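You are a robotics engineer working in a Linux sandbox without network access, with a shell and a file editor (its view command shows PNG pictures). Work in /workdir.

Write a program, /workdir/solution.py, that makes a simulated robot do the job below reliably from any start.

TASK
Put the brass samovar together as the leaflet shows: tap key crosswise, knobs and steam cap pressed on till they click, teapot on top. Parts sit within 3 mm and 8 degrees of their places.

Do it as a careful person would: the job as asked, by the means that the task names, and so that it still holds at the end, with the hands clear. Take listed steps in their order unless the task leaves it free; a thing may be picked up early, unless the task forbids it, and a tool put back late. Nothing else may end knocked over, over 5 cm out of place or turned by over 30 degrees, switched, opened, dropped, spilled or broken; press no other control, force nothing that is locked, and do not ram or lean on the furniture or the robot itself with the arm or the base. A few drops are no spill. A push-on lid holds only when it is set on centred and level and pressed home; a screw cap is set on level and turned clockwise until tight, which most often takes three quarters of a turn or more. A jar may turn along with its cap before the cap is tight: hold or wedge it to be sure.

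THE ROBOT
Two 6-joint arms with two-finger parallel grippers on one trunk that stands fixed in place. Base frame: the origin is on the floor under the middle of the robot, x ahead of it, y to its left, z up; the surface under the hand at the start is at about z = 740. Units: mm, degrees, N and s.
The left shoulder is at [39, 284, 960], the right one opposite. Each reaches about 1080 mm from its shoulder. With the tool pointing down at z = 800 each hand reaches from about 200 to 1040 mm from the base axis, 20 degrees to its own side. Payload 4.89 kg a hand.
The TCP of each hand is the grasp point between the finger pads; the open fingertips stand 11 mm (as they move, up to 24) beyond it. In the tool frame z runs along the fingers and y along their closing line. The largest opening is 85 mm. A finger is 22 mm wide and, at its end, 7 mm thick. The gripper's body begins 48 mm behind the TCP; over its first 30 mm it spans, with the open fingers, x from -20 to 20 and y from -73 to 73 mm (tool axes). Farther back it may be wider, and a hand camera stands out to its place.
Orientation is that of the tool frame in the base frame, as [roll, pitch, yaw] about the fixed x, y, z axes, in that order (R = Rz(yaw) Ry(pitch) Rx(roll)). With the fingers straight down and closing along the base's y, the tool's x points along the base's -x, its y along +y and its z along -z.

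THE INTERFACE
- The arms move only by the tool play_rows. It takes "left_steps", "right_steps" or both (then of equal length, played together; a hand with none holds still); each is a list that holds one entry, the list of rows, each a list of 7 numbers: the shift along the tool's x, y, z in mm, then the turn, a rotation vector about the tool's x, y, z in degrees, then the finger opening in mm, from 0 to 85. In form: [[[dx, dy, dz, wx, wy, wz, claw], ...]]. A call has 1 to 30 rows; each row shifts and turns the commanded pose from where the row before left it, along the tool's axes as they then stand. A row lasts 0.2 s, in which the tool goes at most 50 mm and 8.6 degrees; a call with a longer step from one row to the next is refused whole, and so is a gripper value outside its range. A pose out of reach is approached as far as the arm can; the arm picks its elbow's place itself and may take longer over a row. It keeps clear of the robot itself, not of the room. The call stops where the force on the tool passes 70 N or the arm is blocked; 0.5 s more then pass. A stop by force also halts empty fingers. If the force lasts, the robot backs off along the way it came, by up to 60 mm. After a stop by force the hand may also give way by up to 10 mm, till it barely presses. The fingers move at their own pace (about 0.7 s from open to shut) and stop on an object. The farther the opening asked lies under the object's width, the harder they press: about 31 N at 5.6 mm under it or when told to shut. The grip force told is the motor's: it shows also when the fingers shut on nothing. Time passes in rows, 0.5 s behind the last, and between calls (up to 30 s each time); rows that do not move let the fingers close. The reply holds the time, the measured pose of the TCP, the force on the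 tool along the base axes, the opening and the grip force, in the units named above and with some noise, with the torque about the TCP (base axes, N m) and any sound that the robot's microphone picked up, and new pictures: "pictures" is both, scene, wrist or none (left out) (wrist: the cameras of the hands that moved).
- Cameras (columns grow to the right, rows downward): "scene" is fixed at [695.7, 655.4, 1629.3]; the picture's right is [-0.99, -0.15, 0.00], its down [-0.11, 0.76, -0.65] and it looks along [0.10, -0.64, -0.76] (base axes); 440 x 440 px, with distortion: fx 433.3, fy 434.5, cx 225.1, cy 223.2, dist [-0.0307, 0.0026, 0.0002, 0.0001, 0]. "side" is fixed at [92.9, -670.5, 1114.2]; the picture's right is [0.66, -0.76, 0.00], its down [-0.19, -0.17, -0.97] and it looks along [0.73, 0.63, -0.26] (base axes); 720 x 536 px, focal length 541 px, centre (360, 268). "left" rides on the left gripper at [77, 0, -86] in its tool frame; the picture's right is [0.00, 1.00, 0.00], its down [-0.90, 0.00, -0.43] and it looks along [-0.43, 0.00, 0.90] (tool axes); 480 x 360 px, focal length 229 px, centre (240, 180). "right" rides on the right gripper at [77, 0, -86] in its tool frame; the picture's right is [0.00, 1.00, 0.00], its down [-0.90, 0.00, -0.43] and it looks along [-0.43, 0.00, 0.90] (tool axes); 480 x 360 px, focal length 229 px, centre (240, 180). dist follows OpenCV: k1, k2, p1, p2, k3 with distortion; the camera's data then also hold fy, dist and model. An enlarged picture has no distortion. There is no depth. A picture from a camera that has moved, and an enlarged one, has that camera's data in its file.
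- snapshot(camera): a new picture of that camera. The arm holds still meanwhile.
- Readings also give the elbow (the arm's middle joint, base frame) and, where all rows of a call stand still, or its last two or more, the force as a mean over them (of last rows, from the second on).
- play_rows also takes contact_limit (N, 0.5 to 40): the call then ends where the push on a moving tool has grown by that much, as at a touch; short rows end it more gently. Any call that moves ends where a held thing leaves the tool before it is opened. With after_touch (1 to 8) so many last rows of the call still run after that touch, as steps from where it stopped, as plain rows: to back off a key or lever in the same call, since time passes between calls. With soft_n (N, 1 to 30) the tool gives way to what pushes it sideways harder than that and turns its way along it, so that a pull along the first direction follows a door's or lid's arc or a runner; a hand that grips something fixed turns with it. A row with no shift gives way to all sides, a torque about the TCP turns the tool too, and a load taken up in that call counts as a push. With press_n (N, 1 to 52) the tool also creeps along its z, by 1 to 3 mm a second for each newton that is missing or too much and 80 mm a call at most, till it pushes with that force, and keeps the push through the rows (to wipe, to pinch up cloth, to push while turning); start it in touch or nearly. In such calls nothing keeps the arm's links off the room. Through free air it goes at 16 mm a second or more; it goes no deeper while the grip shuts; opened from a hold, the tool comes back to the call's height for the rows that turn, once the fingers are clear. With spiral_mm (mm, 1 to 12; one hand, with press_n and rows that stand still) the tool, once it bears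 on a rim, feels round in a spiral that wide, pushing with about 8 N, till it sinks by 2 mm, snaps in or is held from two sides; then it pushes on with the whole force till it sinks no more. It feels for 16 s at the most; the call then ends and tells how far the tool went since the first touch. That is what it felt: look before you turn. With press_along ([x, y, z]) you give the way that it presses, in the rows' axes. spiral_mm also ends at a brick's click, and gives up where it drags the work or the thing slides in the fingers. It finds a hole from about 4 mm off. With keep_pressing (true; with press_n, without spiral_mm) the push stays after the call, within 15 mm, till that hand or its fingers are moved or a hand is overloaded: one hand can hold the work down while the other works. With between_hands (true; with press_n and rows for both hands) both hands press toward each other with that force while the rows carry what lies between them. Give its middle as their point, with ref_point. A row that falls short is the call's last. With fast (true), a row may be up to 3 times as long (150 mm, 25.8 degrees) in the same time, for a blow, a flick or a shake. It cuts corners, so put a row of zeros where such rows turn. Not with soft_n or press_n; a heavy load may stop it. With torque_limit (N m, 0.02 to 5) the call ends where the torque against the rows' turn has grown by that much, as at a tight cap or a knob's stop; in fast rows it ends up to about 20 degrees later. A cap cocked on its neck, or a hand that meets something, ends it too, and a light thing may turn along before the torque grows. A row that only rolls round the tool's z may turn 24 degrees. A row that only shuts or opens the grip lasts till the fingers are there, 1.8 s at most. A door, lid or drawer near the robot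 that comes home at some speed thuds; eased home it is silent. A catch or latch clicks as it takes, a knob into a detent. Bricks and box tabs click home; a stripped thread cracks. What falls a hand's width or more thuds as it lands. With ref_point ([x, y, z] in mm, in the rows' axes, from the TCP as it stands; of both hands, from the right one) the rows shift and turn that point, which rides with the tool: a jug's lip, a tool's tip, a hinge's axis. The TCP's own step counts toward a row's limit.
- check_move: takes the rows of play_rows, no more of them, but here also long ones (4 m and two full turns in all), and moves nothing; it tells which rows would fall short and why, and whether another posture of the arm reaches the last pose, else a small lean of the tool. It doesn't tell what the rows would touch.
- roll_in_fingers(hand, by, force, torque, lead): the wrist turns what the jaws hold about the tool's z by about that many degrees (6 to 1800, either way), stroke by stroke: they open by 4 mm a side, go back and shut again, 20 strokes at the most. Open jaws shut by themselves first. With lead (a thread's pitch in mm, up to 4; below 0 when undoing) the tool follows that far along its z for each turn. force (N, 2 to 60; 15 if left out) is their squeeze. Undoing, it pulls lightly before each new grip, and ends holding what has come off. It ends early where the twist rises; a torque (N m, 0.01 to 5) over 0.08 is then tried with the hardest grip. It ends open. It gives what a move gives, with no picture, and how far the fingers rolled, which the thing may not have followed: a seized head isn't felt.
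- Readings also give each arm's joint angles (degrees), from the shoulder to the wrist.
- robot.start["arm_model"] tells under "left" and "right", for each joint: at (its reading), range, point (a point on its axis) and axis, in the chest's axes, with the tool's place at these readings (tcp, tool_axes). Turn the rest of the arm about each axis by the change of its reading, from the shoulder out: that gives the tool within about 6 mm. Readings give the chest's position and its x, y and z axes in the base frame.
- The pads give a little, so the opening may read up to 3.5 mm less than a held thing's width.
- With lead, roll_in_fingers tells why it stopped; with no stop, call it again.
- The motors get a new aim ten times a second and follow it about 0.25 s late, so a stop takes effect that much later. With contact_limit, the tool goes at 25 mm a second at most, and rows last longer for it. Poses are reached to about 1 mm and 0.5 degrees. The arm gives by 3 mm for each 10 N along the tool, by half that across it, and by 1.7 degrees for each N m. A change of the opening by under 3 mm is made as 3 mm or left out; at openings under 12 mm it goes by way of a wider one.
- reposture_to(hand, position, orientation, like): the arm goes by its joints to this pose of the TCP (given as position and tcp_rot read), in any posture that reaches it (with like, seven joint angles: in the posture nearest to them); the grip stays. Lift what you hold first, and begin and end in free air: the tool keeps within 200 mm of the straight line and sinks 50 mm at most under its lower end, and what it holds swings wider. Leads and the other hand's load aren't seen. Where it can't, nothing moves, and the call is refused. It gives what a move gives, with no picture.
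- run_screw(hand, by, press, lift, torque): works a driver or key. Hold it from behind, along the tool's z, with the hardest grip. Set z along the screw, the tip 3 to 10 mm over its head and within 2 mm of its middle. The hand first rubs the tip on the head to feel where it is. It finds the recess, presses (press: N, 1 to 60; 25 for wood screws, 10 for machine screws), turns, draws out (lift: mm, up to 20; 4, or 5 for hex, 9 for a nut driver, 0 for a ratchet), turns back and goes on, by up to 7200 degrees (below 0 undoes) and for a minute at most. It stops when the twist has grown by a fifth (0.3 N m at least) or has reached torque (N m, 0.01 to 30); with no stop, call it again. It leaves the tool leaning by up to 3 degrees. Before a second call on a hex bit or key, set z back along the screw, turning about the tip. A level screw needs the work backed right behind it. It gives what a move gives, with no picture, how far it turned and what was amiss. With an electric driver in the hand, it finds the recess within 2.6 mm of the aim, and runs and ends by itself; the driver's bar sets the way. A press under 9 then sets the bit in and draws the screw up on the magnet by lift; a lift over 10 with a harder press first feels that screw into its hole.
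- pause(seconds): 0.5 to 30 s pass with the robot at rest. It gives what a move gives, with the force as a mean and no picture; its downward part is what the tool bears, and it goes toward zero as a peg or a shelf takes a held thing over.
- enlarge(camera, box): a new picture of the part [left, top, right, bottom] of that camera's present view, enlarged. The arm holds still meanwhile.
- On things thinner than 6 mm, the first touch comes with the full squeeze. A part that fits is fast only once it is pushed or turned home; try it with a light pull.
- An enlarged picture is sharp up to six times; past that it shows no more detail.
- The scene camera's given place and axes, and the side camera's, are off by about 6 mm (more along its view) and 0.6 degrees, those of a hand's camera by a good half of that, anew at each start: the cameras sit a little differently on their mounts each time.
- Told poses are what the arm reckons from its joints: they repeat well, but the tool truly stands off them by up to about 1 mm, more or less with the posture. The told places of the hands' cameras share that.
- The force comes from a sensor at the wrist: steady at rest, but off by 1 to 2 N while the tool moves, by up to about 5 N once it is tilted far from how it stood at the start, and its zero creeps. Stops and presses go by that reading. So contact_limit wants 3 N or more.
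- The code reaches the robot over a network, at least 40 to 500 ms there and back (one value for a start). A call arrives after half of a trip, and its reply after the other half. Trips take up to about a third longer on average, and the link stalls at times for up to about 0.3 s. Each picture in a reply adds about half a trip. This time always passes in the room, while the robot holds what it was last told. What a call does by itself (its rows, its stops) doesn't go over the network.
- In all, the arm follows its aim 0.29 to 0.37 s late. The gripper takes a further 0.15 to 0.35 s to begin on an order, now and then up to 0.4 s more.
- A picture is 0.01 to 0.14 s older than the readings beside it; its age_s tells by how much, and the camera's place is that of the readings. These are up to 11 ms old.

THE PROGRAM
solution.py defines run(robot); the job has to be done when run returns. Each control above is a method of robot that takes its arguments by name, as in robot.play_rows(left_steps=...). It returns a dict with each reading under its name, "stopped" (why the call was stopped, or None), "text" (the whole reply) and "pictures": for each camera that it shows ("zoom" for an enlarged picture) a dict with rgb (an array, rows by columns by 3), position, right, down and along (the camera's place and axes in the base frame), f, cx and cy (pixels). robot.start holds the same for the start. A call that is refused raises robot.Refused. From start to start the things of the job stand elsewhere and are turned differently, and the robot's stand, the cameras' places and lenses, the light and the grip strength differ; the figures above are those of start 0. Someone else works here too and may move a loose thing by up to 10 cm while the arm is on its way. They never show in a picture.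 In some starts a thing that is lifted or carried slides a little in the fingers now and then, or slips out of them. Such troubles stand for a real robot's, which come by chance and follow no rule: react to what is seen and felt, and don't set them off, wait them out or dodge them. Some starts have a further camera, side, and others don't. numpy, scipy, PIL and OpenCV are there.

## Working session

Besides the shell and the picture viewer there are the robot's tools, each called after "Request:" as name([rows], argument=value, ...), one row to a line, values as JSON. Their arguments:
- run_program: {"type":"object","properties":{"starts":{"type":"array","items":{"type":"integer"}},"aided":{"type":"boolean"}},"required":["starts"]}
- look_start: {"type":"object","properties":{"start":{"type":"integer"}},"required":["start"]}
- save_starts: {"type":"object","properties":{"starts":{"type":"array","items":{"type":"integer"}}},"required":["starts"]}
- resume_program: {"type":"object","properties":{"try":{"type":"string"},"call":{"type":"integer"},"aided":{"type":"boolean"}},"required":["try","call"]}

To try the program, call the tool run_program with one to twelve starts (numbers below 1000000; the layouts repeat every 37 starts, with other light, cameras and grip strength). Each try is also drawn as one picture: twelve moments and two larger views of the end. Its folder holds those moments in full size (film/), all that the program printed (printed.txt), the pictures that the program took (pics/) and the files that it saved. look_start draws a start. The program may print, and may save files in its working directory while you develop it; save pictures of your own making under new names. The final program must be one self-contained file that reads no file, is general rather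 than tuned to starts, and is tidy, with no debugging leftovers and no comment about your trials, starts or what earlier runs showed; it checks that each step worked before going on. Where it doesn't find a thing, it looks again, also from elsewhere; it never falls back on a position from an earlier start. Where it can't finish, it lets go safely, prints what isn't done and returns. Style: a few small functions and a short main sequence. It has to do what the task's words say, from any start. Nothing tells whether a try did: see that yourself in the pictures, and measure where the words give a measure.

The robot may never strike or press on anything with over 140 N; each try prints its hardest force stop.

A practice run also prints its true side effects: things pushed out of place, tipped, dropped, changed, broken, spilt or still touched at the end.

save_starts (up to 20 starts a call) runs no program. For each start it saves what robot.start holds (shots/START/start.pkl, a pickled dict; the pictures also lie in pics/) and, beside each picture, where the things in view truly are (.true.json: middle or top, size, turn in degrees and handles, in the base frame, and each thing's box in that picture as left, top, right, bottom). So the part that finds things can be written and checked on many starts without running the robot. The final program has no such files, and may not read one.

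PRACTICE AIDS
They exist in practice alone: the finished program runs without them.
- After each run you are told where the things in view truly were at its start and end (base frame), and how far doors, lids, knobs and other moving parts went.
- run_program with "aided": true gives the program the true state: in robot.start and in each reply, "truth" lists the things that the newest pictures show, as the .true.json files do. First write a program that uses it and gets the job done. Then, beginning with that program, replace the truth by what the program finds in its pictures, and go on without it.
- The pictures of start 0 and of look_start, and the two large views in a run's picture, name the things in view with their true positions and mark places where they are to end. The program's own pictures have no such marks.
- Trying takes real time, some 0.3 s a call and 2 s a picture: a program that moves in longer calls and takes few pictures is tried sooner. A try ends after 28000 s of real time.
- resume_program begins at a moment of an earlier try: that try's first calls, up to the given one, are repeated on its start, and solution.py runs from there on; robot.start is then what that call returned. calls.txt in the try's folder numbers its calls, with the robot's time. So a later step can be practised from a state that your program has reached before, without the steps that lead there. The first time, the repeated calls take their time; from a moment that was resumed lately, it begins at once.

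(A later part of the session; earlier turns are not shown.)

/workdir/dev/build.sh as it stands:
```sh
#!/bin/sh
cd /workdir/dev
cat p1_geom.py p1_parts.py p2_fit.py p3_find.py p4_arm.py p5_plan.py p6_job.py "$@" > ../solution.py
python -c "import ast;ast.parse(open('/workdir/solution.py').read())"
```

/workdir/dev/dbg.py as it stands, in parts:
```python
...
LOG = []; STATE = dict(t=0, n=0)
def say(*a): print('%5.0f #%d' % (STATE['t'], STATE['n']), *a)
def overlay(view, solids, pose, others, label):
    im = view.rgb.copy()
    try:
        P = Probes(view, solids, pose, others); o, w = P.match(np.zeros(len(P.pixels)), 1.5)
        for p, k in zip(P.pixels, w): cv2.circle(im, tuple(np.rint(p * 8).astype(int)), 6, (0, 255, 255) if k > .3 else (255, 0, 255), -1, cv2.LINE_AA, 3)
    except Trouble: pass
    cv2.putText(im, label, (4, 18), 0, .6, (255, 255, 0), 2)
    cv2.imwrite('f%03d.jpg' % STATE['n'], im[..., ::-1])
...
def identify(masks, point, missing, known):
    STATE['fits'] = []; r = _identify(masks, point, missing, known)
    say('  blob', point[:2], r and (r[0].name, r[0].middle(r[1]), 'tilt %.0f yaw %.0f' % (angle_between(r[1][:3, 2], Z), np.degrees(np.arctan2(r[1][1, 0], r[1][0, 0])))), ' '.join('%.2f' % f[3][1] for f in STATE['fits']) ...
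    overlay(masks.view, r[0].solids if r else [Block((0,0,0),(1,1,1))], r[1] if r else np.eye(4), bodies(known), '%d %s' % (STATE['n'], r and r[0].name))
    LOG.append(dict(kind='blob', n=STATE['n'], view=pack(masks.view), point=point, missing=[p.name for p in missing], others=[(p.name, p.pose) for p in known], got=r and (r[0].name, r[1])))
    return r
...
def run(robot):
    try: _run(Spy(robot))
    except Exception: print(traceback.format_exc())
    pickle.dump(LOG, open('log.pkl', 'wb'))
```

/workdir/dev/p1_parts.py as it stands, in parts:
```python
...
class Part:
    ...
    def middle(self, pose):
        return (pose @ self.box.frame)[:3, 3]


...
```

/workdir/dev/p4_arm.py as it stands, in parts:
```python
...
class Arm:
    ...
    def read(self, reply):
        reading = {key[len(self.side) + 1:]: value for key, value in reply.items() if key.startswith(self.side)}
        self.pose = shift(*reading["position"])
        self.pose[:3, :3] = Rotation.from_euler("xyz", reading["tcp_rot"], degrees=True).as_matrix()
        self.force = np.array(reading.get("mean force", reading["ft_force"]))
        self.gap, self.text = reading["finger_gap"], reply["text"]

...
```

Request:
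run_program(starts=[0])

```text
start 0: the program ran to its end; ended at 21 s after 14 calls; force stops 0; side effects: none; picture: runs/007_start0/film.png
truly, at the start (base frame, mm): fire grate middle [833.0, 65.0, 755.0], turned 27.0 degrees; samovar urn middle [908.0, 328.0, 824.0], turned 173.0 degrees; tap key middle [961.0, 39.0, 768.0], turned 58.0 degrees; samovar lid middle [943.0, -240.0, 753.0], turned 20.0 degrees; samovar crown middle [789.0, -356.0, 756.0], turned 8.0 degrees; small teapot middle [949.0, -401.0, 773.0], turned -150.0 degrees; small teapot lid middle [735.0, 313.0, 755.0], turned 77.0 degrees; lid knob middle [812.0, -151.0, 751.0], turned -128.0 degrees; lid knob middle [746.0, -268.0, 751.0], turned -176.0 degrees; steam cap middle [668.0, -45.0, 748.0], turned 137.0 degrees; key block middle [705.0, 180.0, 753.0], turned -90.0 degrees; samovar stand middle [870.0, -50.0, 767.0], turned -90.0 degrees
truly, at the end (base frame, mm): fire grate middle [833.0, 65.0, 755.0], turned 27.0 degrees; samovar urn middle [908.0, 328.0, 824.0], turned 173.0 degrees; tap key middle [961.0, 39.0, 768.0], turned 58.0 degrees; samovar lid middle [943.0, -240.0, 753.0], turned 20.0 degrees; samovar crown middle [789.0, -356.0, 756.0], turned 8.0 degrees; small teapot middle [949.0, -401.0, 773.0], turned -150.0 degrees; small teapot lid middle [735.0, 313.0, 755.0], turned 77.0 degrees; lid knob middle [812.0, -151.0, 751.0], turned -128.0 degrees; lid knob middle [746.0, -268.0, 751.0], turned -176.0 degrees; steam cap middle [668.0, -45.0, 748.0], turned 137.0 degrees; key block middle [705.0, 180.0, 753.0], turned -90.0 degrees
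   14 #9   blob [706.4 177.2] ('key block', array([705.8, 179.5, 752.9]), 'tilt 0 yaw -90') 0.93 0.48 0.12 0.10 0.11 0.38
   14 #10   blob [731.7 313.5] ('teapot lid', array([735.6, 312.7, 755.7]), 'tilt 0 yaw -90') 0.90 0.29
   14 #11   blob [974.7 288.2] ('urn', array([909.8, 328.5, 824.8]), 'tilt 0 yaw 172') 0.66 0.79 0.58
   14 #12   blob [869.3 -57.8] ('stand', array([871. , -51.5, 767.7]), 'tilt 0 yaw -90') 0.77 0.28 0.32 0.29 0.31 0.30 0.31 0.22 0.26
   14 #13   blob [672.2 -46.6] ('steam cap', array([668.9, -46. , 748.4]), 'tilt 90 yaw -133') 0.79 0.79 0.49 0.32 0.29 0.20
   14 #14   blob [ 956.8 -207.6] None 
Traceback (most recent call last):
  File "solution.py", line 1149, in run
    try: _run(Spy(robot))
         ~~~~^^^^^^^^^^^^
  File "solution.py", line 1068, in run
    fitter.prepare()
    ~~~~~~~~~~~~~~^^
  File "solution.py", line 968, in prepare
    survey = list(self.lookouts(LOOKOUTS[:2]))
  File "solution.py", line 954, in lookouts
    yield self.scan(self.arms[side])
          ~~~~~~~~~^^^^^^^^^^^^^^^^^
  File "solution.py", line 945, in scan
    if found := identify(close, blob[0], self.room.missing(), self.room.known()):
                ~~~~~~~~^^^^^^^^^^^^^^^^^^^^^^^^^^^^^^^^^^^^^^^^^^^^^^^^^^^^^^^^
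  File "solution.py", line 1117, in identify
    overlay(masks.view, r[0].solids if r else [Block((0,0,0),(1,1,1))], r[1] if r else np.eye(4), bodies(known), '%d %s' % (STATE['n'], r and r[0].name))
    ~~~~~~~^^^^^^^^^^^^^^^^^^^^^^^^^^^^^^^^^^^^^^^^^^^^^^^^^^^^^^^^^^^^^^^^^^^^^^^^^^^^^^^^^^^^^^^^^^^^^^^^^^^^^^^^^^^^^^^^^^^^^^^^^^^^^^^^^^^^^^^^^^^^^^
  File "solution.py", line 1088, in overlay
    P = Probes(view, solids, pose, others); o, w = P.match(np.zeros(len(P.pixels)), 1.5)
  File "solution.py", line 350, in __init__
    points, tangents = outline(solids, pose, view.eye, 5 / self.scale, [view.hand, *others])
                       ~~~~~~~^^^^^^^^^^^^^^^^^^^^^^^^^^^^^^^^^^^^^^^^^^^^^^^^^^^^^^^^^^^^^^
  File "solution.py", line 183, in outline
    edges.append(solid.edges(apply(inv(frame), eye), spacing) @ frame[:3, :3].T)
                 ~~~~~~~~~~~~~~~~~~~~~~~~~~~~~~~~~~~~~~~~~~~~~^~~~~~~~~~~~~~~~~
ValueError: matmul: Input operand 1 has a mismatch in its core dimension 0, with gufunc signature (n?,k),(k,m?)->(n?,m?) (size 3 is different from 0)
```

```bash
cd /workdir/dev && python - <<'E'
s=open('dbg.py').read()
s=s.replace("def say(*a): print('%5.0f #%d' % (STATE['t'], STATE['n']), *a)","def say(*a): print('%5.0f #%d' % (STATE['t'], STATE['n']), *a, file=open('dbg.txt', 'a'))")
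s=s.replace("    except Trouble: pass\n    cv2.putText","    except Exception: pass\n    cv2.putText").replace("print(traceback.format_exc())","say(traceback.format_exc()); print(traceback.format_exc()[-300:])")
s=s.replace("r[0].middle(r[1]), 'tilt","str(r[0].middle(r[1])), 'tilt")
open('dbg.py','w').write(s)
E
./build.sh dbg.py; wc -l p*.py
```

```text
  220 p1_geom.py
   85 p1_parts.py
  111 p2_fit.py
  112 p3_find.py
  140 p4_arm.py
  233 p5_plan.py
  176 p6_job.py
 1077 total
```

Request:
run_program(starts=[0])

```text
start 0: the program ran to its end; ended at 77 s after 59 calls; force stops 0; side effects: none; picture: runs/008_start0/film.png
truly, at the start (base frame, mm): fire grate middle [833.0, 65.0, 755.0], turned 27.0 degrees; samovar urn middle [908.0, 328.0, 824.0], turned 173.0 degrees; tap key middle [961.0, 39.0, 768.0], turned 58.0 degrees; samovar lid middle [943.0, -240.0, 753.0], turned 20.0 degrees; samovar crown middle [789.0, -356.0, 756.0], turned 8.0 degrees; small teapot middle [949.0, -401.0, 773.0], turned -150.0 degrees; small teapot lid middle [735.0, 313.0, 755.0], turned 77.0 degrees; lid knob middle [812.0, -151.0, 751.0], turned -128.0 degrees; lid knob middle [746.0, -268.0, 751.0], turned -176.0 degrees; steam cap middle [668.0, -45.0, 748.0], turned 137.0 degrees; key block middle [705.0, 180.0, 753.0], turned -90.0 degrees; samovar stand middle [870.0, -50.0, 767.0], turned -90.0 degrees
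truly, at the end (base frame, mm): fire grate middle [869.0, -50.0, 785.0], turned 16.0 degrees; samovar urn middle [908.0, 328.0, 824.0], turned 173.0 degrees; tap key middle [961.0, 39.0, 768.0], turned 58.0 degrees; samovar lid middle [943.0, -240.0, 753.0], turned 20.0 degrees; samovar crown middle [789.0, -356.0, 756.0], turned 8.0 degrees; small teapot middle [949.0, -401.0, 773.0], turned -150.0 degrees; small teapot lid middle [735.0, 313.0, 755.0], turned 77.0 degrees; lid knob middle [812.0, -151.0, 751.0], turned -128.0 degrees; lid knob middle [746.0, -268.0, 751.0], turned -176.0 degrees; steam cap middle [668.0, -45.0, 748.0], turned 137.0 degrees; samovar stand middle [870.0, -50.0, 767.0], turned -90.0 degrees; key block middle [705.0, 180.0, 753.0], turned -90.0 degrees; leaflet middle [1171.0, -327.0, 873.0], turned -99.0 degrees
^^^^^^
  File "solution.py", line 1101, in measure
    found = _measure(self, arm, part, pose, spread, frame, others, **k); return found
  File "solution.py", line 981, in measure
    raise Trouble(f"the {part.name} is not where it should be")
<run_path>.Trouble: the grate is not where it should be
```

```bash
cd /workdir/runs/008_start0 && cat dbg.txt | cut -c1-230
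```

```text
   14 #9   blob [706.7 176.9] ('key block', '[705.7 179.2 752.9]', 'tilt 0 yaw -90') 0.94 0.47 0.12 0.12 0.12 0.41
   14 #10   blob [732.1 313.1] ('teapot lid', '[735.5 312.4 755.7]', 'tilt 0 yaw -90') 0.90 0.30
   14 #11   blob [974.9 287.8] ('urn', '[909.7 328.1 824.9]', 'tilt 0 yaw 172') 0.65 0.78 0.55
   14 #12   blob [669.3 -45.4] ('steam cap', '[668.7 -46.2 748.4]', 'tilt 90 yaw -133') 0.80 0.79 0.50 0.32 0.24 0.20
   14 #13   blob [869.5 -57.9] ('stand', '[870.8 -51.8 767.7]', 'tilt 0 yaw -90') 0.76 0.28 0.31 0.31 0.32 0.29 0.31 0.22 0.25
   14 #14   blob [ 957.  -207.6] None 
   14 #15   blob [980.1  18.7] ('tap key', '[962.9  37.3 767.3]', 'tilt 0 yaw 58') 0.79 0.79 0.79 0.43 0.43 0.31
   14 #16   blob [832.8  65.5] ('grate', '[834.2  64.  755. ]', 'tilt 0 yaw -90') 0.71
   14 #17   blob [1114.4 -145.3] None 
   14 #18   blob [546.8  78.4] None 
   14 #19   blob [547.1 198.3] None 
   14 #20   blob [547.4 309.3] None 
   14 #21   blob [1114.3 -176.2] None 
   14 #22   blob [1135.8 -289. ] None 
   29 #25   blob [ 746.8 -267.5] ('right knob', '[ 746.8 -268.5  750.6]', 'tilt 90 yaw 94') 0.71 0.69 0.54 0.25
   29 #26   blob [ 941.8 -238.8] ('lid', '[ 945.4 -241.5  753. ]', 'tilt 0 yaw 20') 0.62 0.68 0.63 0.68 0.63 0.68 0.22 0.21 0.19
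   29 #27   blob [1056.1  673.4] None 
   29 #28   blob [ 798.4 -369.3] None 
   29 #29   blob [ 815.9 -147.6] ('left knob', '[ 813.  -151.8  750.8]', 'tilt 90 yaw 142') 0.67 0.68 0.33 0.26
   29 #30   blob [1101.3 -400.5] None 
   29 #31   blob [547.6  41.8] None 
   29 #32   blob [ 547.  -171.4] None 
   29 #33   blob [547.9 146.9] None 
   29 #34   blob [548.2 251.9] None 
   29 #35   blob [1207.  -136.5] None 
   29 #36   blob [ 963.5 -428.2] ('teapot', '[ 950.1 -402.5  773.6]', 'tilt 0 yaw 146') 0.44 0.48 0.51
   29 #37   blob [1115.2 -529.4] None 
   29 #38   blob [1080.7 -433.2] None 
   44 #42   blob [ 794.9 -356.7] ('crown', '[ 789.3 -355.8  755.9]', 'tilt 0 yaw -90') 0.81
   48 #45   blob [834.2  69. ] ('grate', '[832.5  64.9 754.9]', 'tilt 0 yaw -90') 0.65
   48 #45 PLAN grate right w 12 SEAT az30 tilt10 q6 -7 sp37 -> az20 tilt10 q6 -4 sp44 0.1s
   52 #47   look table grate sup 0.66 0.66 d [ 0.4  0.3 -0.4] [0.  0.1 0. ] at [832.9  65.2 739.5] 
   58 #49     play {'contact_limit': 4} z 775.1 to go [0.5 0.2 0.7] F [-0.3 -0.2  0.2] gap 26.0  
   65 #53   look hand  grate sup 0.65 0.65 d [ 0.1  0.  -0.2] [ 0.3 -0.5 -0.1] at [870.6 -51.9 812.4] 
   65 #54   look seat  stand sup 0.72 0.72 d [-1.5  1.6 -0.4] [-0.1 -0.1  0. ] at [869.4 -50.2 739.8] 
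   72 #56     play {'contact_limit': 4} z 811.8 to go [0.9 0.2 0.4] F [ 0.  -0.  -0.3] gap 12.0  
   76 #59   look seat  grate sup 0.20 0.32 d [-2.3 -0.3 -1.5] [ 0.1 -0.1  0. ] at [867.  -50.4 779.3] FAILED
   76 #59 Traceback (most recent call last):
  File "solution.py", line 1149, in run
    try: _run(Spy(robot))
         ~~~~^^^^^^^^^^^^
  File "solution.py", line 1070, in run
    fitter.mount(grate)
    ~~~~~~~~~~~~^^^^^^^
  File "solution.py", line 1047, in mount
    self.move(part, part.base.pose @ part.seat)
    ~~~~~~~~~^^^^^^^^^^^^^^^^^^^^^^^^^^^^^^^^^^
  File "solution.py", line 1040, in move
    part.pose = self.measure(arm, part, part.pose, ON_SEAT)
                ~~~~~~~~~~~~^^^^^^^^^^^^^^^^^^^^^^^^^^^^^^^
  File "solution.py", line 1101, in measure
    found = _measure(self, arm, part, pose, spread, frame, others, **k); return found
  File "solution.py", line 981, in measure
    raise Trouble(f"the {part.name} is not where it should be")
<run_path>.Trouble: the grate is not where it should be
```

```bash
cd /workdir/dev; ls; wc -l p*.py dbg.py; cat build.sh; cat p1_geom.py p1_parts.py
```

```text
ba.py
build.sh
dbg.py
e1.py
e2.py
e3.py
e4.py
k0.py
kin_test.py
lib.py
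ml.py
models0.py
mont.py
ov.py
p1_geom.py
p1_parts.py
p2_fit.py
p3_find.py
p4_arm.py
p5_plan.py
p6_job.py
rect.py
st.pkl
t1.py
t2.py
t3.py
t4.py
t5.py
t6.py
t7.py
tplan.py
  220 p1_geom.py
   85 p1_parts.py
  111 p2_fit.py
  112 p3_find.py
  140 p4_arm.py
  233 p5_plan.py
  176 p6_job.py
   74 dbg.py
 1151 total
#!/bin/sh
cd /workdir/dev
cat p1_geom.py p1_parts.py p2_fit.py p3_find.py p4_arm.py p5_plan.py p6_job.py "$@" > ../solution.py
python -c "import ast;ast.parse(open('/workdir/solution.py').read())"
"""Assemble the brass samovar in the leaflet's order, with two arms and their hand cameras.

Units are mm, degrees and N. A pose is a 4 x 4 matrix in the base frame. A part's own frame has
its origin in the middle of its foot and z along its axis; the urn's tap points along its -y.
"""
import itertools
from collections import namedtuple
from contextlib import suppress
from functools import cache, cached_property

import cv2
import numpy as np
from scipy.ndimage import gaussian_filter1d, maximum_filter1d
from scipy.spatial import ConvexHull, cKDTree
from scipy.spatial.distance import cdist
from scipy.spatial.transform import Rotation

TABLE = 740.0
X, Y, Z = np.eye(3)
inv = np.linalg.inv
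norm = np.linalg.norm


class Trouble(Exception):
    """A step did not work out."""


# ---------------------------------------------------------------- poses

def shift(x=0.0, y=0.0, z=0.0):
    pose = np.eye(4)
    pose[:3, 3] = x, y, z
    return pose


def turn(vector):
    pose = np.eye(4)
    pose[:3, :3] = cv2.Rodrigues(np.radians(np.asarray(vector, float)))[0]
    return pose


def turn_of(pose):
    return Rotation.from_matrix(pose[:3, :3]).as_rotvec(degrees=True)


def nudge(step):
    """The pose made of three shifts and a rotation vector."""
    return shift(*step[:3]) @ turn(step[3:])


def apply(pose, points):
    return np.asarray(points) @ pose[:3, :3].T + pose[:3, 3]


def angle_between(a, b):
    return np.degrees(np.arctan2(norm(np.cross(a, b)), np.dot(a, b)))


def swing(a, b):
    """The shortest rotation vector that takes direction a to direction b."""
    axis = np.cross(a, b)
    return angle_between(a, b) * (axis / norm(axis) if norm(axis) > 1e-9 else X)


# ---------------------------------------------------------------- solids

def ring(radius, height, angles):
    return np.stack(np.broadcast_arrays(radius * np.cos(angles), radius * np.sin(angles), height), -1)


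class Lathe:
    """A solid of revolution, given as r, z, r, z, ... anticlockwise round its section."""

    def __init__(self, *profile, frame=np.eye(4)):
        self.frame = frame
        self.corners = np.reshape(profile, (-1, 2)).astype(float)
        self.sides = np.diff(self.corners, axis=0)
        self.normals = self.sides[:, ::-1] * (1, -1) / norm(self.sides, axis=1)[:, None]

    def skin(self, spacing):
        points = []
        for corner, side in zip(self.corners, self.sides):
            for share in np.linspace(0, 1, int(norm(side) / spacing) + 1, endpoint=False):
                r, z = corner + share * side
                points.append(ring(r, z, np.linspace(0, 2 * np.pi, int(6.3 * r / spacing) + 4, endpoint=False)))
        return np.vstack(points)

    def edges(self, eye, spacing):
        """Points, tangents and outward directions along the creases and contours seen from eye."""
        found = []
        for (r, z), before, after in zip(self.corners[1:], self.normals, np.roll(self.normals, -1, 0)):
            if r > 0:
                angles = np.linspace(0, 2 * np.pi, int(6.3 * r / spacing) + 8, endpoint=False)
                points = ring(r, z, angles)
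                facing = [np.sum(ring(*normal, angles) * (eye - points), 1) > 0 for normal in (before, after)]
                sharp = before @ after < 0.8
                keep = facing[0] | facing[1] if sharp else facing[0] ^ facing[1]
                found.append(np.stack([points, ring(1, 0, angles + np.pi / 2), ring(*before + after, angles)], 1)[keep])
        for (r, z), side, normal in zip(self.corners, self.sides, self.normals):
            cosine = (r - normal[1] * (eye[2] - z) / normal[0]) / (norm(eye[:2]) + 1e-9) if normal[0] > 0 else 2
            if abs(cosine) < 1:
                count = int(norm(side) / spacing) + 1
                along = (r, z) + (np.arange(count)[:, None] + 0.5) / count * side
                for angle in np.arctan2(eye[1], eye[0]) + np.arccos(cosine) * np.array([-1, 1]):
                    angles = np.full(count, angle)
                    found.append(np.stack([ring(*along.T, angles), ring(*side, angles), ring(*normal, angles)], 1))
        return np.vstack(found)

    def hides(self, points, eye):
        """Which of the lines from the points to eye pass through the solid."""
        ray = eye - points
        rise = np.where(np.abs(ray[:, 2:]) < 1e-3, 1e-3, ray[:, 2:])
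        first, slope = (self.corners[:-1, 1] - points[:, 2:]) / rise, self.sides[:, 1] / rise
        flat = np.sum(ray[:, :2] ** 2, 1)[:, None]
        mixed = np.sum(ray[:, :2] * points[:, :2], 1)[:, None]
        own = np.sum(points[:, :2] ** 2, 1)[:, None]
        r, dr = self.corners[:-1, 0], self.sides[:, 0]
        a = flat * slope ** 2 - dr ** 2 + 1e-12
        b = (flat * first + mixed) * slope - r * dr
        square = b * b - a * (own + (2 * mixed + flat * first) * first - r * r)
        root, hit = np.sqrt(np.abs(square)), False
        for share in (-b - root) / a, (-b + root) / a:
            hit = hit | (square > 0) & (np.abs(share - 0.5) < 0.5) & (np.abs(first + share * slope - 0.5) < 0.5)
        return hit.any(1)


class Block:
    """A box between two corners."""

    def __init__(self, low, high, frame=np.eye(4)):
        self.frame = frame @ shift(*np.add(low, high) / 2)
        self.half = np.abs(np.subtract(high, low)) / 2

    def skin(self, spacing):
        grid = np.meshgrid(*[np.linspace(-h, h, int(2 * h / spacing) + 2) for h in self.half])
        points = np.stack(grid, -1).reshape(-1, 3)
        return points[self.distance(points) > -1e-6]

    def edges(self, eye, spacing):
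        found = []
        for axis, signs in itertools.product(range(3), itertools.product((-1, 1), repeat=2)):
            out, tangent = np.insert(signs, axis, 0), np.eye(3)[axis]
            along = np.arange(1 - self.half[axis], self.half[axis] - 1, spacing)
            found += [[out * self.half + a * tangent, tangent, out] for a in along]
        return np.array(found)

    def hides(self, points, eye):
        ray = eye - points + 1e-9
        middle, half = -points / ray, self.half / np.abs(ray)
        return np.maximum((middle - half).max(1), 0) < np.minimum((middle + half).min(1), 1)

    def distance(self, points):
        over = np.abs(points) - self.half
        return norm(np.maximum(over, 0), axis=1) + np.minimum(over.max(1), 0)


def rods(radius, *joints):
    """Round bars from joint to joint."""
    return [Lathe(0, 0, radius, 0, radius, norm(b - a), 0, norm(b - a), frame=shift(*a) @ turn(swing(Z, b - a)))
            for a, b in itertools.pairwise(np.array(joints, float))]


def skin(solids, spacing):
    """Points on the surfaces of the solids."""
    return np.vstack([apply(solid.frame, solid.skin(spacing)) for solid in solids])


def hidden(bodies, points, eye):
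    """Which points are hidden from eye by the bodies, each a pair of solids and their pose."""
    result = np.zeros(len(points), bool)
    for solids, pose in bodies:
        for solid in solids:
            local = inv(pose @ solid.frame)
            result[~result] = solid.hides(apply(local, points[~result]), apply(local, eye))
    return result


def outline(solids, pose, eye, spacing, others):
    """Points and tangents, in the base frame, of the edges of the solids that eye can see."""
    edges = []
    for solid in solids:
        frame = pose @ solid.frame
        edges.append(solid.edges(apply(inv(frame), eye), spacing) @ frame[:3, :3].T)
        edges[-1][:, 0] += frame[:3, 3]
    points, tangents, out = np.vstack(edges).transpose(1, 0, 2)
    lifted = points + 0.2 * out / norm(out, axis=1)[:, None]
    seen = ~hidden([(solids, pose), *others], lifted, eye)
    return points[seen], tangents[seen]


def finger_tip(gap):
    """How far the fingertips stand beyond the TCP at this opening."""
    return np.sqrt(57.15 ** 2 - (gap / 2 - 5.5) ** 2) - 32.6


def bar(a, b, width, thickness):
    """A link of the gripper between two points (y, z)."""
    a, b = np.array([0, *a]), np.array([0, *b])
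    return Block((-width, -thickness, -thickness), (width, thickness, norm(b - a) + thickness),
                 shift(*a) @ turn(swing(Z, b - a)))


def gripper(gap):
    """The hand as boxes in the tool's frame; the first two are the finger pads."""
    tip, y = finger_tip(gap), gap / 2
    knuckle = 57 + 0.13 * gap, tip - 85 - 0.1 * gap
    sides = [[Block((-11, s * y, tip - 37.5), (11, s * (y + 7), tip)),
              Block((-7.5, s * y, tip - 45), (7.5, s * (y + 13.5), tip - 6.5)),
              bar((s * (y + 7.5), tip - 44), (s * 13, -76), 19.5, 6),
              bar((s * (y + 25), tip - 50), (s * knuckle[0], knuckle[1]), 13.5, 6.5)] for s in (-1, 1)]
    return [*itertools.chain(*zip(*sides)), Block((-20, -22, -100), (20, 22, -48)),
            Block((-22, -68, -100), (22, 68, -65)), Block((-40, -40, -200), (40, 40, -98)),
            Block((38, -18, -124), (97, 18, -80))]


def pad_faces(gap):
    """The faces of the finger pads that a hand's own camera sees."""
    tip, y = finger_tip(gap), gap / 2
    return [face for s in (-1, 1) for face in (Block((-11, s * y, tip - 37.7), (11, s * y, tip - 0.4)),
                                               Block((11, s * (y + 1.5), tip - 37.7), (11, s * (y + 6.65), tip - 3.7)))]


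# ---------------------------------------------------------------- the samovar's parts

ROUND = 36
ANY_TURN, ANY_LEAN = range(0, 360, 10), range(-150, 151, 10)

# The fingers close, `width` apart, on the stretch of the frame's z axis from `low` to `high`.
# The tool may be turned about that axis, and lean away from it.
Hold = namedtuple("Hold", "low high width turns leans frame", defaults=((0,), range(-60, 61, 10), np.eye(4)))


class Part:
    """A thing on the table.

    It looks the same in `mates` turns about its axis and can rest with that axis at any of `tilts`.
    Its place is `seat` in the frame of `base`, and it sinks by `entry` on its way there."""

    def __init__(self, name, solids, mates=1, tilts=(0,), holds=(), base=None, seat=None, entry=0, clicks=False):
        self.name, self.solids, self.mates, self.tilts = name, solids, mates, tilts
        self.holds, self.base, self.seat, self.entry, self.clicks = holds, base, seat, entry, clicks
        self.coarse = skin(solids, 7)
        self.box = Block(self.coarse.min(0), self.coarse.max(0))
        self.skin = skin(solids, min(self.box.half.max() / 15, 2.5))
        self.pose, self.mounted = None, False

    def resting(self, tilt, yaw):
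        """Its pose at rest on the table, with its middle over the base frame's origin."""
        pose = turn(yaw * Z) @ turn(tilt * X) @ inv(self.box.frame)
        return shift(z=TABLE - apply(pose, self.skin)[:, 2].min()) @ pose

    def middle(self, pose):
        return (pose @ self.box.frame)[:3, 3]


def samovar():
    """The stand and the key block, which stay where they are, then the parts in the leaflet's order."""
    def pin(x, y, r):
        return Lathe(0, 10, r, 10, r, 18.5, r - 0.9, 20.2, 0, 20.2, frame=shift(x, y))

    def bow(x, z):
        return Lathe(3.8, 0, 5, -2.1, 7.2, -2.1, 8.5, 0, 7.2, 2.1, 5, 2.1, 3.8, 0, frame=shift(x, 0, z) @ turn(90 * X))

    def handle(s):
        stays = [rods(2.8, (s * 61, y, 99), (s * 78, y, 99), (s * 86.5, y, 107)) for y in (-20, 20)]
        return itertools.chain(rods(7, (s * 88.2, -26, 111), (s * 88.2, 26, 111)), *stays)

    def endwise(length):
        return Hold(0, 0, length, (0, 180), [0], shift(z=length / 2) @ turn(90 * X))

    stand = Part("stand", [Lathe(0, 0, 55.5, 0, 58, 3, 58, 11, 28.5, 20, 28, 23, 36, 30, 36, 55, 32, 55, 31.3, 54,
                                 31.3, 41, 0, 41)], ROUND)
    block = Part("key block", [Block((-30, -25, 0), (30, 25, 26))], 2)
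    grate = Part("grate", [Lathe(0, 0, 29, 0, 29, 3.5, 6, 3.5, 6, 28.5, 5, 30, 0, 30)], ROUND,
                 holds=[Hold(12, 28, 12)], base=stand, seat=shift(z=41), entry=14)
    urn = Part("urn", [Lathe(19, 0, 29, 0, 29, 10, 37, 11, 39, 19, 52.3, 28.3, 61.4, 45, 65, 63, 65.6, 82, 61.7, 110,
                             59.4, 120, 64, 129, 64, 130, 58, 130, 58, 40, 22.4, 30, 22.4, 167, 21, 168, 19.2, 168, 19, 0),
                       Lathe(0, 28, 5, 28.5, 9.6, 32.5, 9.6, 59.3, 6.2, 59.3, 5.4, 58, 5.4, 40, 0, 40, frame=shift(0, -90.3)),
                       *rods(4.5, (0, -63, 47), (0, -81, 47)), *handle(1), *handle(-1),
                       *rods(4.2, (0, -99, 46.5), (0, -113, 45), (0, -117, 39), (0, -119, 26))],
               holds=[Hold(140, 166, 44.8, ANY_TURN)], base=stand, seat=shift(z=44.5), entry=27)
    key = Part("tap key", [Lathe(0, 0, 4, 0, 4.9, 2.5, 4.9, 19, 8.5, 19, 8.5, 23, 2.7, 24.5, 2.7, 38, 0, 38),
                           bow(-9, 35.5), bow(9, 35.5), bow(0, 46.6)], 2, (0, 100),
               holds=[Hold(35.5, 35.5, 35, [90], ANY_LEAN), Hold(33, 47, 4.3)],
               base=urn, seat=shift(0, -90.3, 40.3), entry=19)
    lid = Part("lid", [Lathe(53, 0, 55, 0, 56, 1, 56, 5, 64, 5, 64, 10, 28.4, 10, 28.4, 27.3, 23.8, 27.3, 23.8, 6, 53, 6,
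                             53, 0), pin(-48, 0, 2.8), pin(48, 0, 2.8), pin(0, 48, 4.2)],
               holds=[Hold(14, 27, 56.8, ANY_TURN)], base=urn, seat=shift(z=125), entry=38)
    knob = [Lathe(0, 10, 3, 10, 3, 1, 4.3, 0, 7.4, 0, 7.4, 11, 10.9, 16, 10.9, 26, 5.8, 31, 0, 31)]
    knobs = [Part(name, knob, ROUND, (0, 90), holds=[Hold(16, 26, 21.8, leans=ANY_LEAN), endwise(31)],
                  base=lid, seat=shift(x, 0, 10), entry=10, clicks=True) for name, x in (("left knob", 48), ("right knob", -48))]
    cap = Part("steam cap", [Lathe(0, 10, 4.7, 10, 4.7, 1, 5.9, 0, 8.45, 0, 8.45, 18, 4, 22, 1.8, 26, 0, 26)],
               ROUND, (0, 90), holds=[Hold(6, 18, 16.9, leans=ANY_LEAN), endwise(26)],
               base=lid, seat=shift(0, 48, 10), entry=10, clicks=True)
    crown = Part("crown", [Lathe(25, 0, 27.8, 0, 27.8, 18.8, 37.1, 32.2, 37.1, 32.8, 34.5, 32.8, 25.1, 17.8, 15.9, 17.8,
                                 15.9, 16, 23.6, 16, 23.6, 1.2, 25, 0)], ROUND,
                 holds=[Hold(32, 32, 74)], base=urn, seat=shift(z=152.3), entry=16)
    teapot = Part("teapot", [Lathe(0, 0, 21, 0, 22, 4, 30, 14, 36, 24, 38.5, 35, 36.8, 46, 30, 56, 23.5, 60, 24, 66,
                                   19.9, 66, 19.9, 8, 0, 8),
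                             *rods(3.6, (36, 0, 26), (47, 0, 32), (51.5, 0, 48), (54, 0, 55.5), (61.4, 0, 62)),
                             *rods(3.6, (-35, 0, 50), (-49, 0, 54), (-57, 0, 52), (-60.5, 0, 43), (-55.5, 0, 35), (-37, 0, 26))],
                  holds=[Hold(35, 35, 77, ANY_TURN)], base=crown, seat=shift(z=17.8), entry=15)
    teapot_lid = Part("teapot lid", [Lathe(0, 0, 17, 0, 18.7, 1.6, 18.7, 6.5, 25, 6.5, 25, 8.8, 7.7, 16.5, 8, 26.8, 4, 31,
                                           0, 31)], ROUND, holds=[Hold(18, 27, 16)], base=teapot, seat=shift(z=59.5), entry=7)
    return [stand, block, grate, urn, key, lid, *knobs, cap, crown, teapot, teapot_lid]
```

```bash
cd /workdir/dev; cat p2_fit.py p3_find.py
```

```text
# ---------------------------------------------------------------- fitting edges in pictures

OPPONENT = np.array([[0.33, 0.33, 0.33], [1.2, -1.2, 0], [0.5, 0.5, -1]], np.float32)


class View:
    """A picture of a hand's camera."""

    def __init__(self, picture, tool, mount, gap):
        self.rgb, self.f = picture["rgb"], picture["f"]
        self.centre = np.array([picture["cx"], picture["cy"]]) - 0.5
        self.tool, self.camera = tool, tool @ mount
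        self.hand = gripper(gap)[:-1], tool
        self.smooth = cv2.GaussianBlur(self.rgb.astype(np.float32) @ OPPONENT.T, (0, 0), 1.0)

    @property
    def eye(self):
        return self.camera[:3, 3]

    def project(self, points):
        local = apply(inv(self.camera), points)
        return self.centre + self.f * local[..., :2] / np.maximum(local[..., 2:], 1)

    def at_height(self, pixels, z):
        """Where the rays of these pixels meet the level z."""
        rays = np.insert((pixels - self.centre) / self.f, 2, 1, axis=-1) @ self.camera[:3, :3].T
        return self.eye + rays * (z - self.eye[2]) / np.minimum(rays[..., 2:], -0.05)

    def contains(self, pixels, border=3):
        return np.all((pixels > border) & (pixels < np.array(self.rgb.shape[1::-1]) - border - 1), axis=-1)


def sample(image, pixels):
    return cv2.remap(image, pixels.astype(np.float32), None, cv2.INTER_LINEAR, borderMode=cv2.BORDER_REPLICATE)


class Probes:
    """Short lines across a model's edges, and where along each the picture shows an edge."""
    REACH = 48

    def __init__(self, view, solids, pose, others=()):
        self.scale = view.f / norm(pose[:3, 3] - view.eye)
        points, tangents = outline(solids, pose, view.eye, 5 / self.scale, [view.hand, *others])
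        pixels = view.project(points)
        along = view.project(points + 0.01 * tangents) - pixels
        along /= norm(along, axis=1)[:, None] + 1e-12
        keep = view.contains(pixels)
        if keep.sum() < 20:
            raise Trouble("the part is out of sight")
        self.points, self.pixels, along = points[keep], pixels[keep], along[keep]
        self.view, self.across = view, along[:, ::-1] * (1, -1)
        self.steps = np.arange(-self.REACH, self.REACH + 1)
        lines = self.pixels[:, None] + self.steps[:, None] * self.across[:, None]
        strips = [sample(view.smooth, lines + k * along[:, None]) for k in (-2, 0, 2)]
        slope = norm(np.gradient(np.mean(strips, 0), axis=1), axis=2)
        slope = np.maximum(slope - 0.5 * norm(strips[2] - strips[0], axis=2) / 4, 0)
        before, after = np.roll(slope, 1, 1), np.roll(slope, -1, 1)
        peak = (slope > before) & (slope >= after) & (np.abs(self.steps) < self.REACH)
        self.strength = peak * slope ** 2 / (slope ** 2 + 2.5 ** 2)
        self.offsets = self.steps + peak * 0.5 * (after - before) / np.maximum(2 * slope - before - after, 1e-6)

    def rates(self, frame):
        """Pixels across each edge for a small nudge of the model about this frame."""
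        moved = [apply(frame @ nudge(0.01 * step) @ inv(frame), self.points) for step in np.eye(6)]
        return np.sum((self.view.project(np.array(moved)) - self.pixels) * self.across, 2).T / 0.01

    def support(self, expected, blur):
        """Edge strength summed over the probes, for each row of expected offsets."""
        wide = gaussian_filter1d(maximum_filter1d(self.strength, 2 * int(blur) + 1), blur)
        columns = np.clip(np.rint(expected).astype(int) + self.REACH, 0, 2 * self.REACH)
        return wide[np.arange(len(wide)), columns].sum(-1)

    def match(self, expected, blur):
        """The offset of the edge near each expected one, and how sure it is."""
        weights = self.strength * np.exp(-0.5 * ((self.offsets - expected[:, None]) / blur) ** 2)
        total = weights.sum(1) + 1e-9
        return np.sum(weights * self.offsets, 1) / total, weights.max(1)


def descend(probes, rates, step, spread, blurs):
    """Pull the nudge toward the nearest edges; spread is how far each of its six parts may be off."""
    for blur in blurs:
        matrix, vector, support = np.diag(1 / spread ** 2), np.zeros(6), []
        for lines, rate in zip(probes, rates):
            offsets, weights = lines.match(rate @ step, blur)
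            matrix += 0.1 * rate.T * weights @ rate
            vector += 0.1 * rate.T * weights @ offsets
            support.append(weights)
        step = np.linalg.solve(matrix, vector)
    return np.concatenate(support).mean(), step


def fit(views, solids, pose, spread, frame=None, others=()):
    """The pose near the given one whose edges suit the views best, and the share of edges found.

    spread tells how far the pose may be off along and about the axes of frame."""
    spread = np.maximum(spread, 1e-3)
    frame = shift(*pose[:3, 3]) if frame is None else frame
    probes = [Probes(view, solids, pose, others) for view in views]
    rates = [lines.rates(frame) for lines in probes]
    tries = np.random.default_rng(0).normal(size=(2500, 6)) * spread
    support = sum(lines.support(tries @ rate.T, 2.0) for lines, rate in zip(probes, rates))
    starts = [np.zeros(6), *tries[np.argsort(-support)[:6]]]
    step = max((descend(probes, rates, start, spread, (3, 3, 2, 2, 1.5, 1.5)) for start in starts), key=lambda r: r[0])[1]
    pose = frame @ nudge(step) @ inv(frame) @ pose
    probes = [Probes(view, solids, pose, others) for view in views]
    rates = [lines.rates(frame) for lines in probes]
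    support, step = descend(probes, rates, np.zeros(6), spread * 0.5, (2, 1.5, 1.5, 1.5))
    return frame @ nudge(step) @ inv(frame) @ pose, support


# ---------------------------------------------------------------- finding parts by their silhouettes

def chroma(rgb):
    logs = np.log(cv2.GaussianBlur(rgb.astype(np.float32), (0, 0), 0.9) + 8)
    return logs[..., 1:2] - logs[..., ::2]


def table_colour(rgb):
    colours = chroma(rgb)
    return np.median(colours[(colours[..., 0] > 0.08) & (colours[..., 1] < 0.45)], 0)


def square(size):
    return np.ones((size, size), np.uint8)


class Masks:
    """Half-size masks of a view: what is not bare table, and what the hand hides."""

    def __init__(self, view, green):
        self.view = view
        off = (chroma(view.rgb) - green)[::2, ::2]
        light = view.smooth[::2, ::2, 0]
        dark = light < 0.45 * cv2.medianBlur(light.astype(np.uint8), 41)
        self.filled = (off[..., 0] < -0.5 * green[0]) | (np.abs(off[..., 1]) > 0.2) | dark & (off[..., 0] < -0.3 * green[0])
        self.pixels = 2.0 * np.moveaxis(np.indices(light.shape)[::-1], 0, -1)
        hand = hidden([view.hand], view.at_height(self.pixels, TABLE).reshape(-1, 3), view.eye)
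        self.hand = cv2.dilate(hand.reshape(light.shape).astype(np.uint8), square(5)) > 0

    def silhouette(self, part, pose):
        pixels = self.view.project(apply(pose, part.skin))
        columns, rows = np.rint(pixels[self.view.contains(pixels, 0)] / 2).astype(int).T
        mask = np.zeros(self.filled.shape, np.uint8)
        mask[rows, columns] = 1
        return cv2.morphologyEx(mask, cv2.MORPH_CLOSE, square(5))

    def explained(self, parts):
        return cv2.dilate(sum((self.silhouette(part, part.pose) for part in parts), 0 * self.hand.astype(np.uint8)), square(5)) > 0

    def lacks(self, part):
        """Whether bare table shows where the part should be."""
        mask = (cv2.erode(self.silhouette(part, part.pose), square(3)) > 0) & ~self.hand
        return mask.sum() > 12 and self.filled[mask].mean() < 0.6

    def blob(self, known, tried):
        """The place and radius of the most distinct blob on the table that nothing explains, or None."""
        ground = self.view.at_height(self.pixels, TABLE + 10)
        scale = norm(ground - self.view.eye, axis=2) * 2 / self.view.f
        unexplained = (self.filled & ~self.hand & ~self.explained(known)).astype(np.float32)
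        allowed = (np.abs(ground[..., 0] - 870) < 350) & (np.abs(ground[..., 1]) < 680)
        for point, radius in tried:
            allowed &= norm(ground - point, axis=2) > radius
        best, found = 0.3, None
        for size in 2, 3, 5, 8, 12, 18, 27:
            inner, outer = (cv2.blur(unexplained, (2 * k + 1,) * 2) for k in (size, 2 * size))
            contrast = (inner - outer) * 4 / 3 * (allowed & (np.abs(size * scale - 63) < 57))
            if contrast.max() > best:
                at = np.unravel_index(contrast.argmax(), contrast.shape)
                best, found = contrast[at], (ground[at], size * scale[at])
        return found

    def match(self, part, pose, evidence):
        """Slide the part's silhouette over the evidence. Returns the best contrast and the pose there."""
        inside = self.silhouette(part, pose)
        rim = cv2.dilate(inside, square(9)) - inside
        if self.view.contains(self.view.project(apply(pose, part.coarse))).mean() < 0.8 or inside.sum() < 150:
            return 0, pose
        kernel = (inside / inside.sum() - rim / max(rim.sum(), 1)).astype(np.float32)
        contrast = cv2.matchTemplate(np.pad(evidence, 36, constant_values=0.5), kernel, cv2.TM_CCORR)
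        _, best, _, at = cv2.minMaxLoc(contrast)
        middle = part.middle(pose)
        moved = self.view.at_height(self.view.project(middle) + 2 * (np.array(at) - 36), middle[2])
        return best, shift(*moved - middle) @ pose


def settle(view, part, pose, others):
    """Fit a part that rests on the table. The lid's turn shows in its pins alone."""
    spread = np.array([2, 2, 0.7, 0, 0, 4])
    pose, support = fit([view], part.solids, pose, spread, shift(*part.middle(pose)), others)
    if part.name == "lid":
        def pin_support(turned):
            lines = Probes(view, part.solids[1:], turned, [(part.solids[:1], turned)])
            return lines.match(np.zeros(len(lines.points)), 1.2 * lines.scale)[1].mean()
        pose = max((pose @ turn(yaw * Z) for yaw in range(0, 360, 4)), key=pin_support)
        pose, support = fit([view], part.solids, pose, spread / 2, None, others)
    return pose, support


def identify(masks, point, missing, known):
    """Which of the missing parts shows at the point, and its pose, or None."""
    view = masks.view
    evidence = np.where(masks.hand | masks.explained(known), 0.5, masks.filled).astype(np.float32)
    guesses = []
    for part, tilt in [(part, tilt) for part in {id(part.solids): part for part in missing}.values() for tilt in part.tilts]:
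        poses = [part.resting(tilt, yaw - 90) for yaw in range(0, 360 if tilt else 360 // part.mates, 15)]
        place = view.at_height(view.project(point), part.middle(poses[0])[2])
        matches = [masks.match(part, shift(*place[:2]) @ pose, evidence) for pose in poses]
        guesses += [(*masks.match(part, pose, evidence), part) for _, pose in sorted(matches, key=lambda m: -m[0])[:3]]
    results = []
    for contrast, pose, part in sorted(guesses, key=lambda g: -g[0])[:6]:
        if contrast > 0.5:
            with suppress(Trouble):
                pose, support = settle(view, part, pose, bodies(known))
                results.append((support * masks.match(part, pose, evidence)[0], part, pose))
    score, part, pose = max(results, key=lambda r: r[0], default=(0, None, None))
    return (part, pose) if score > 0.3 else None


def bodies(parts):
    return [(part.solids, part.pose) for part in parts]
```

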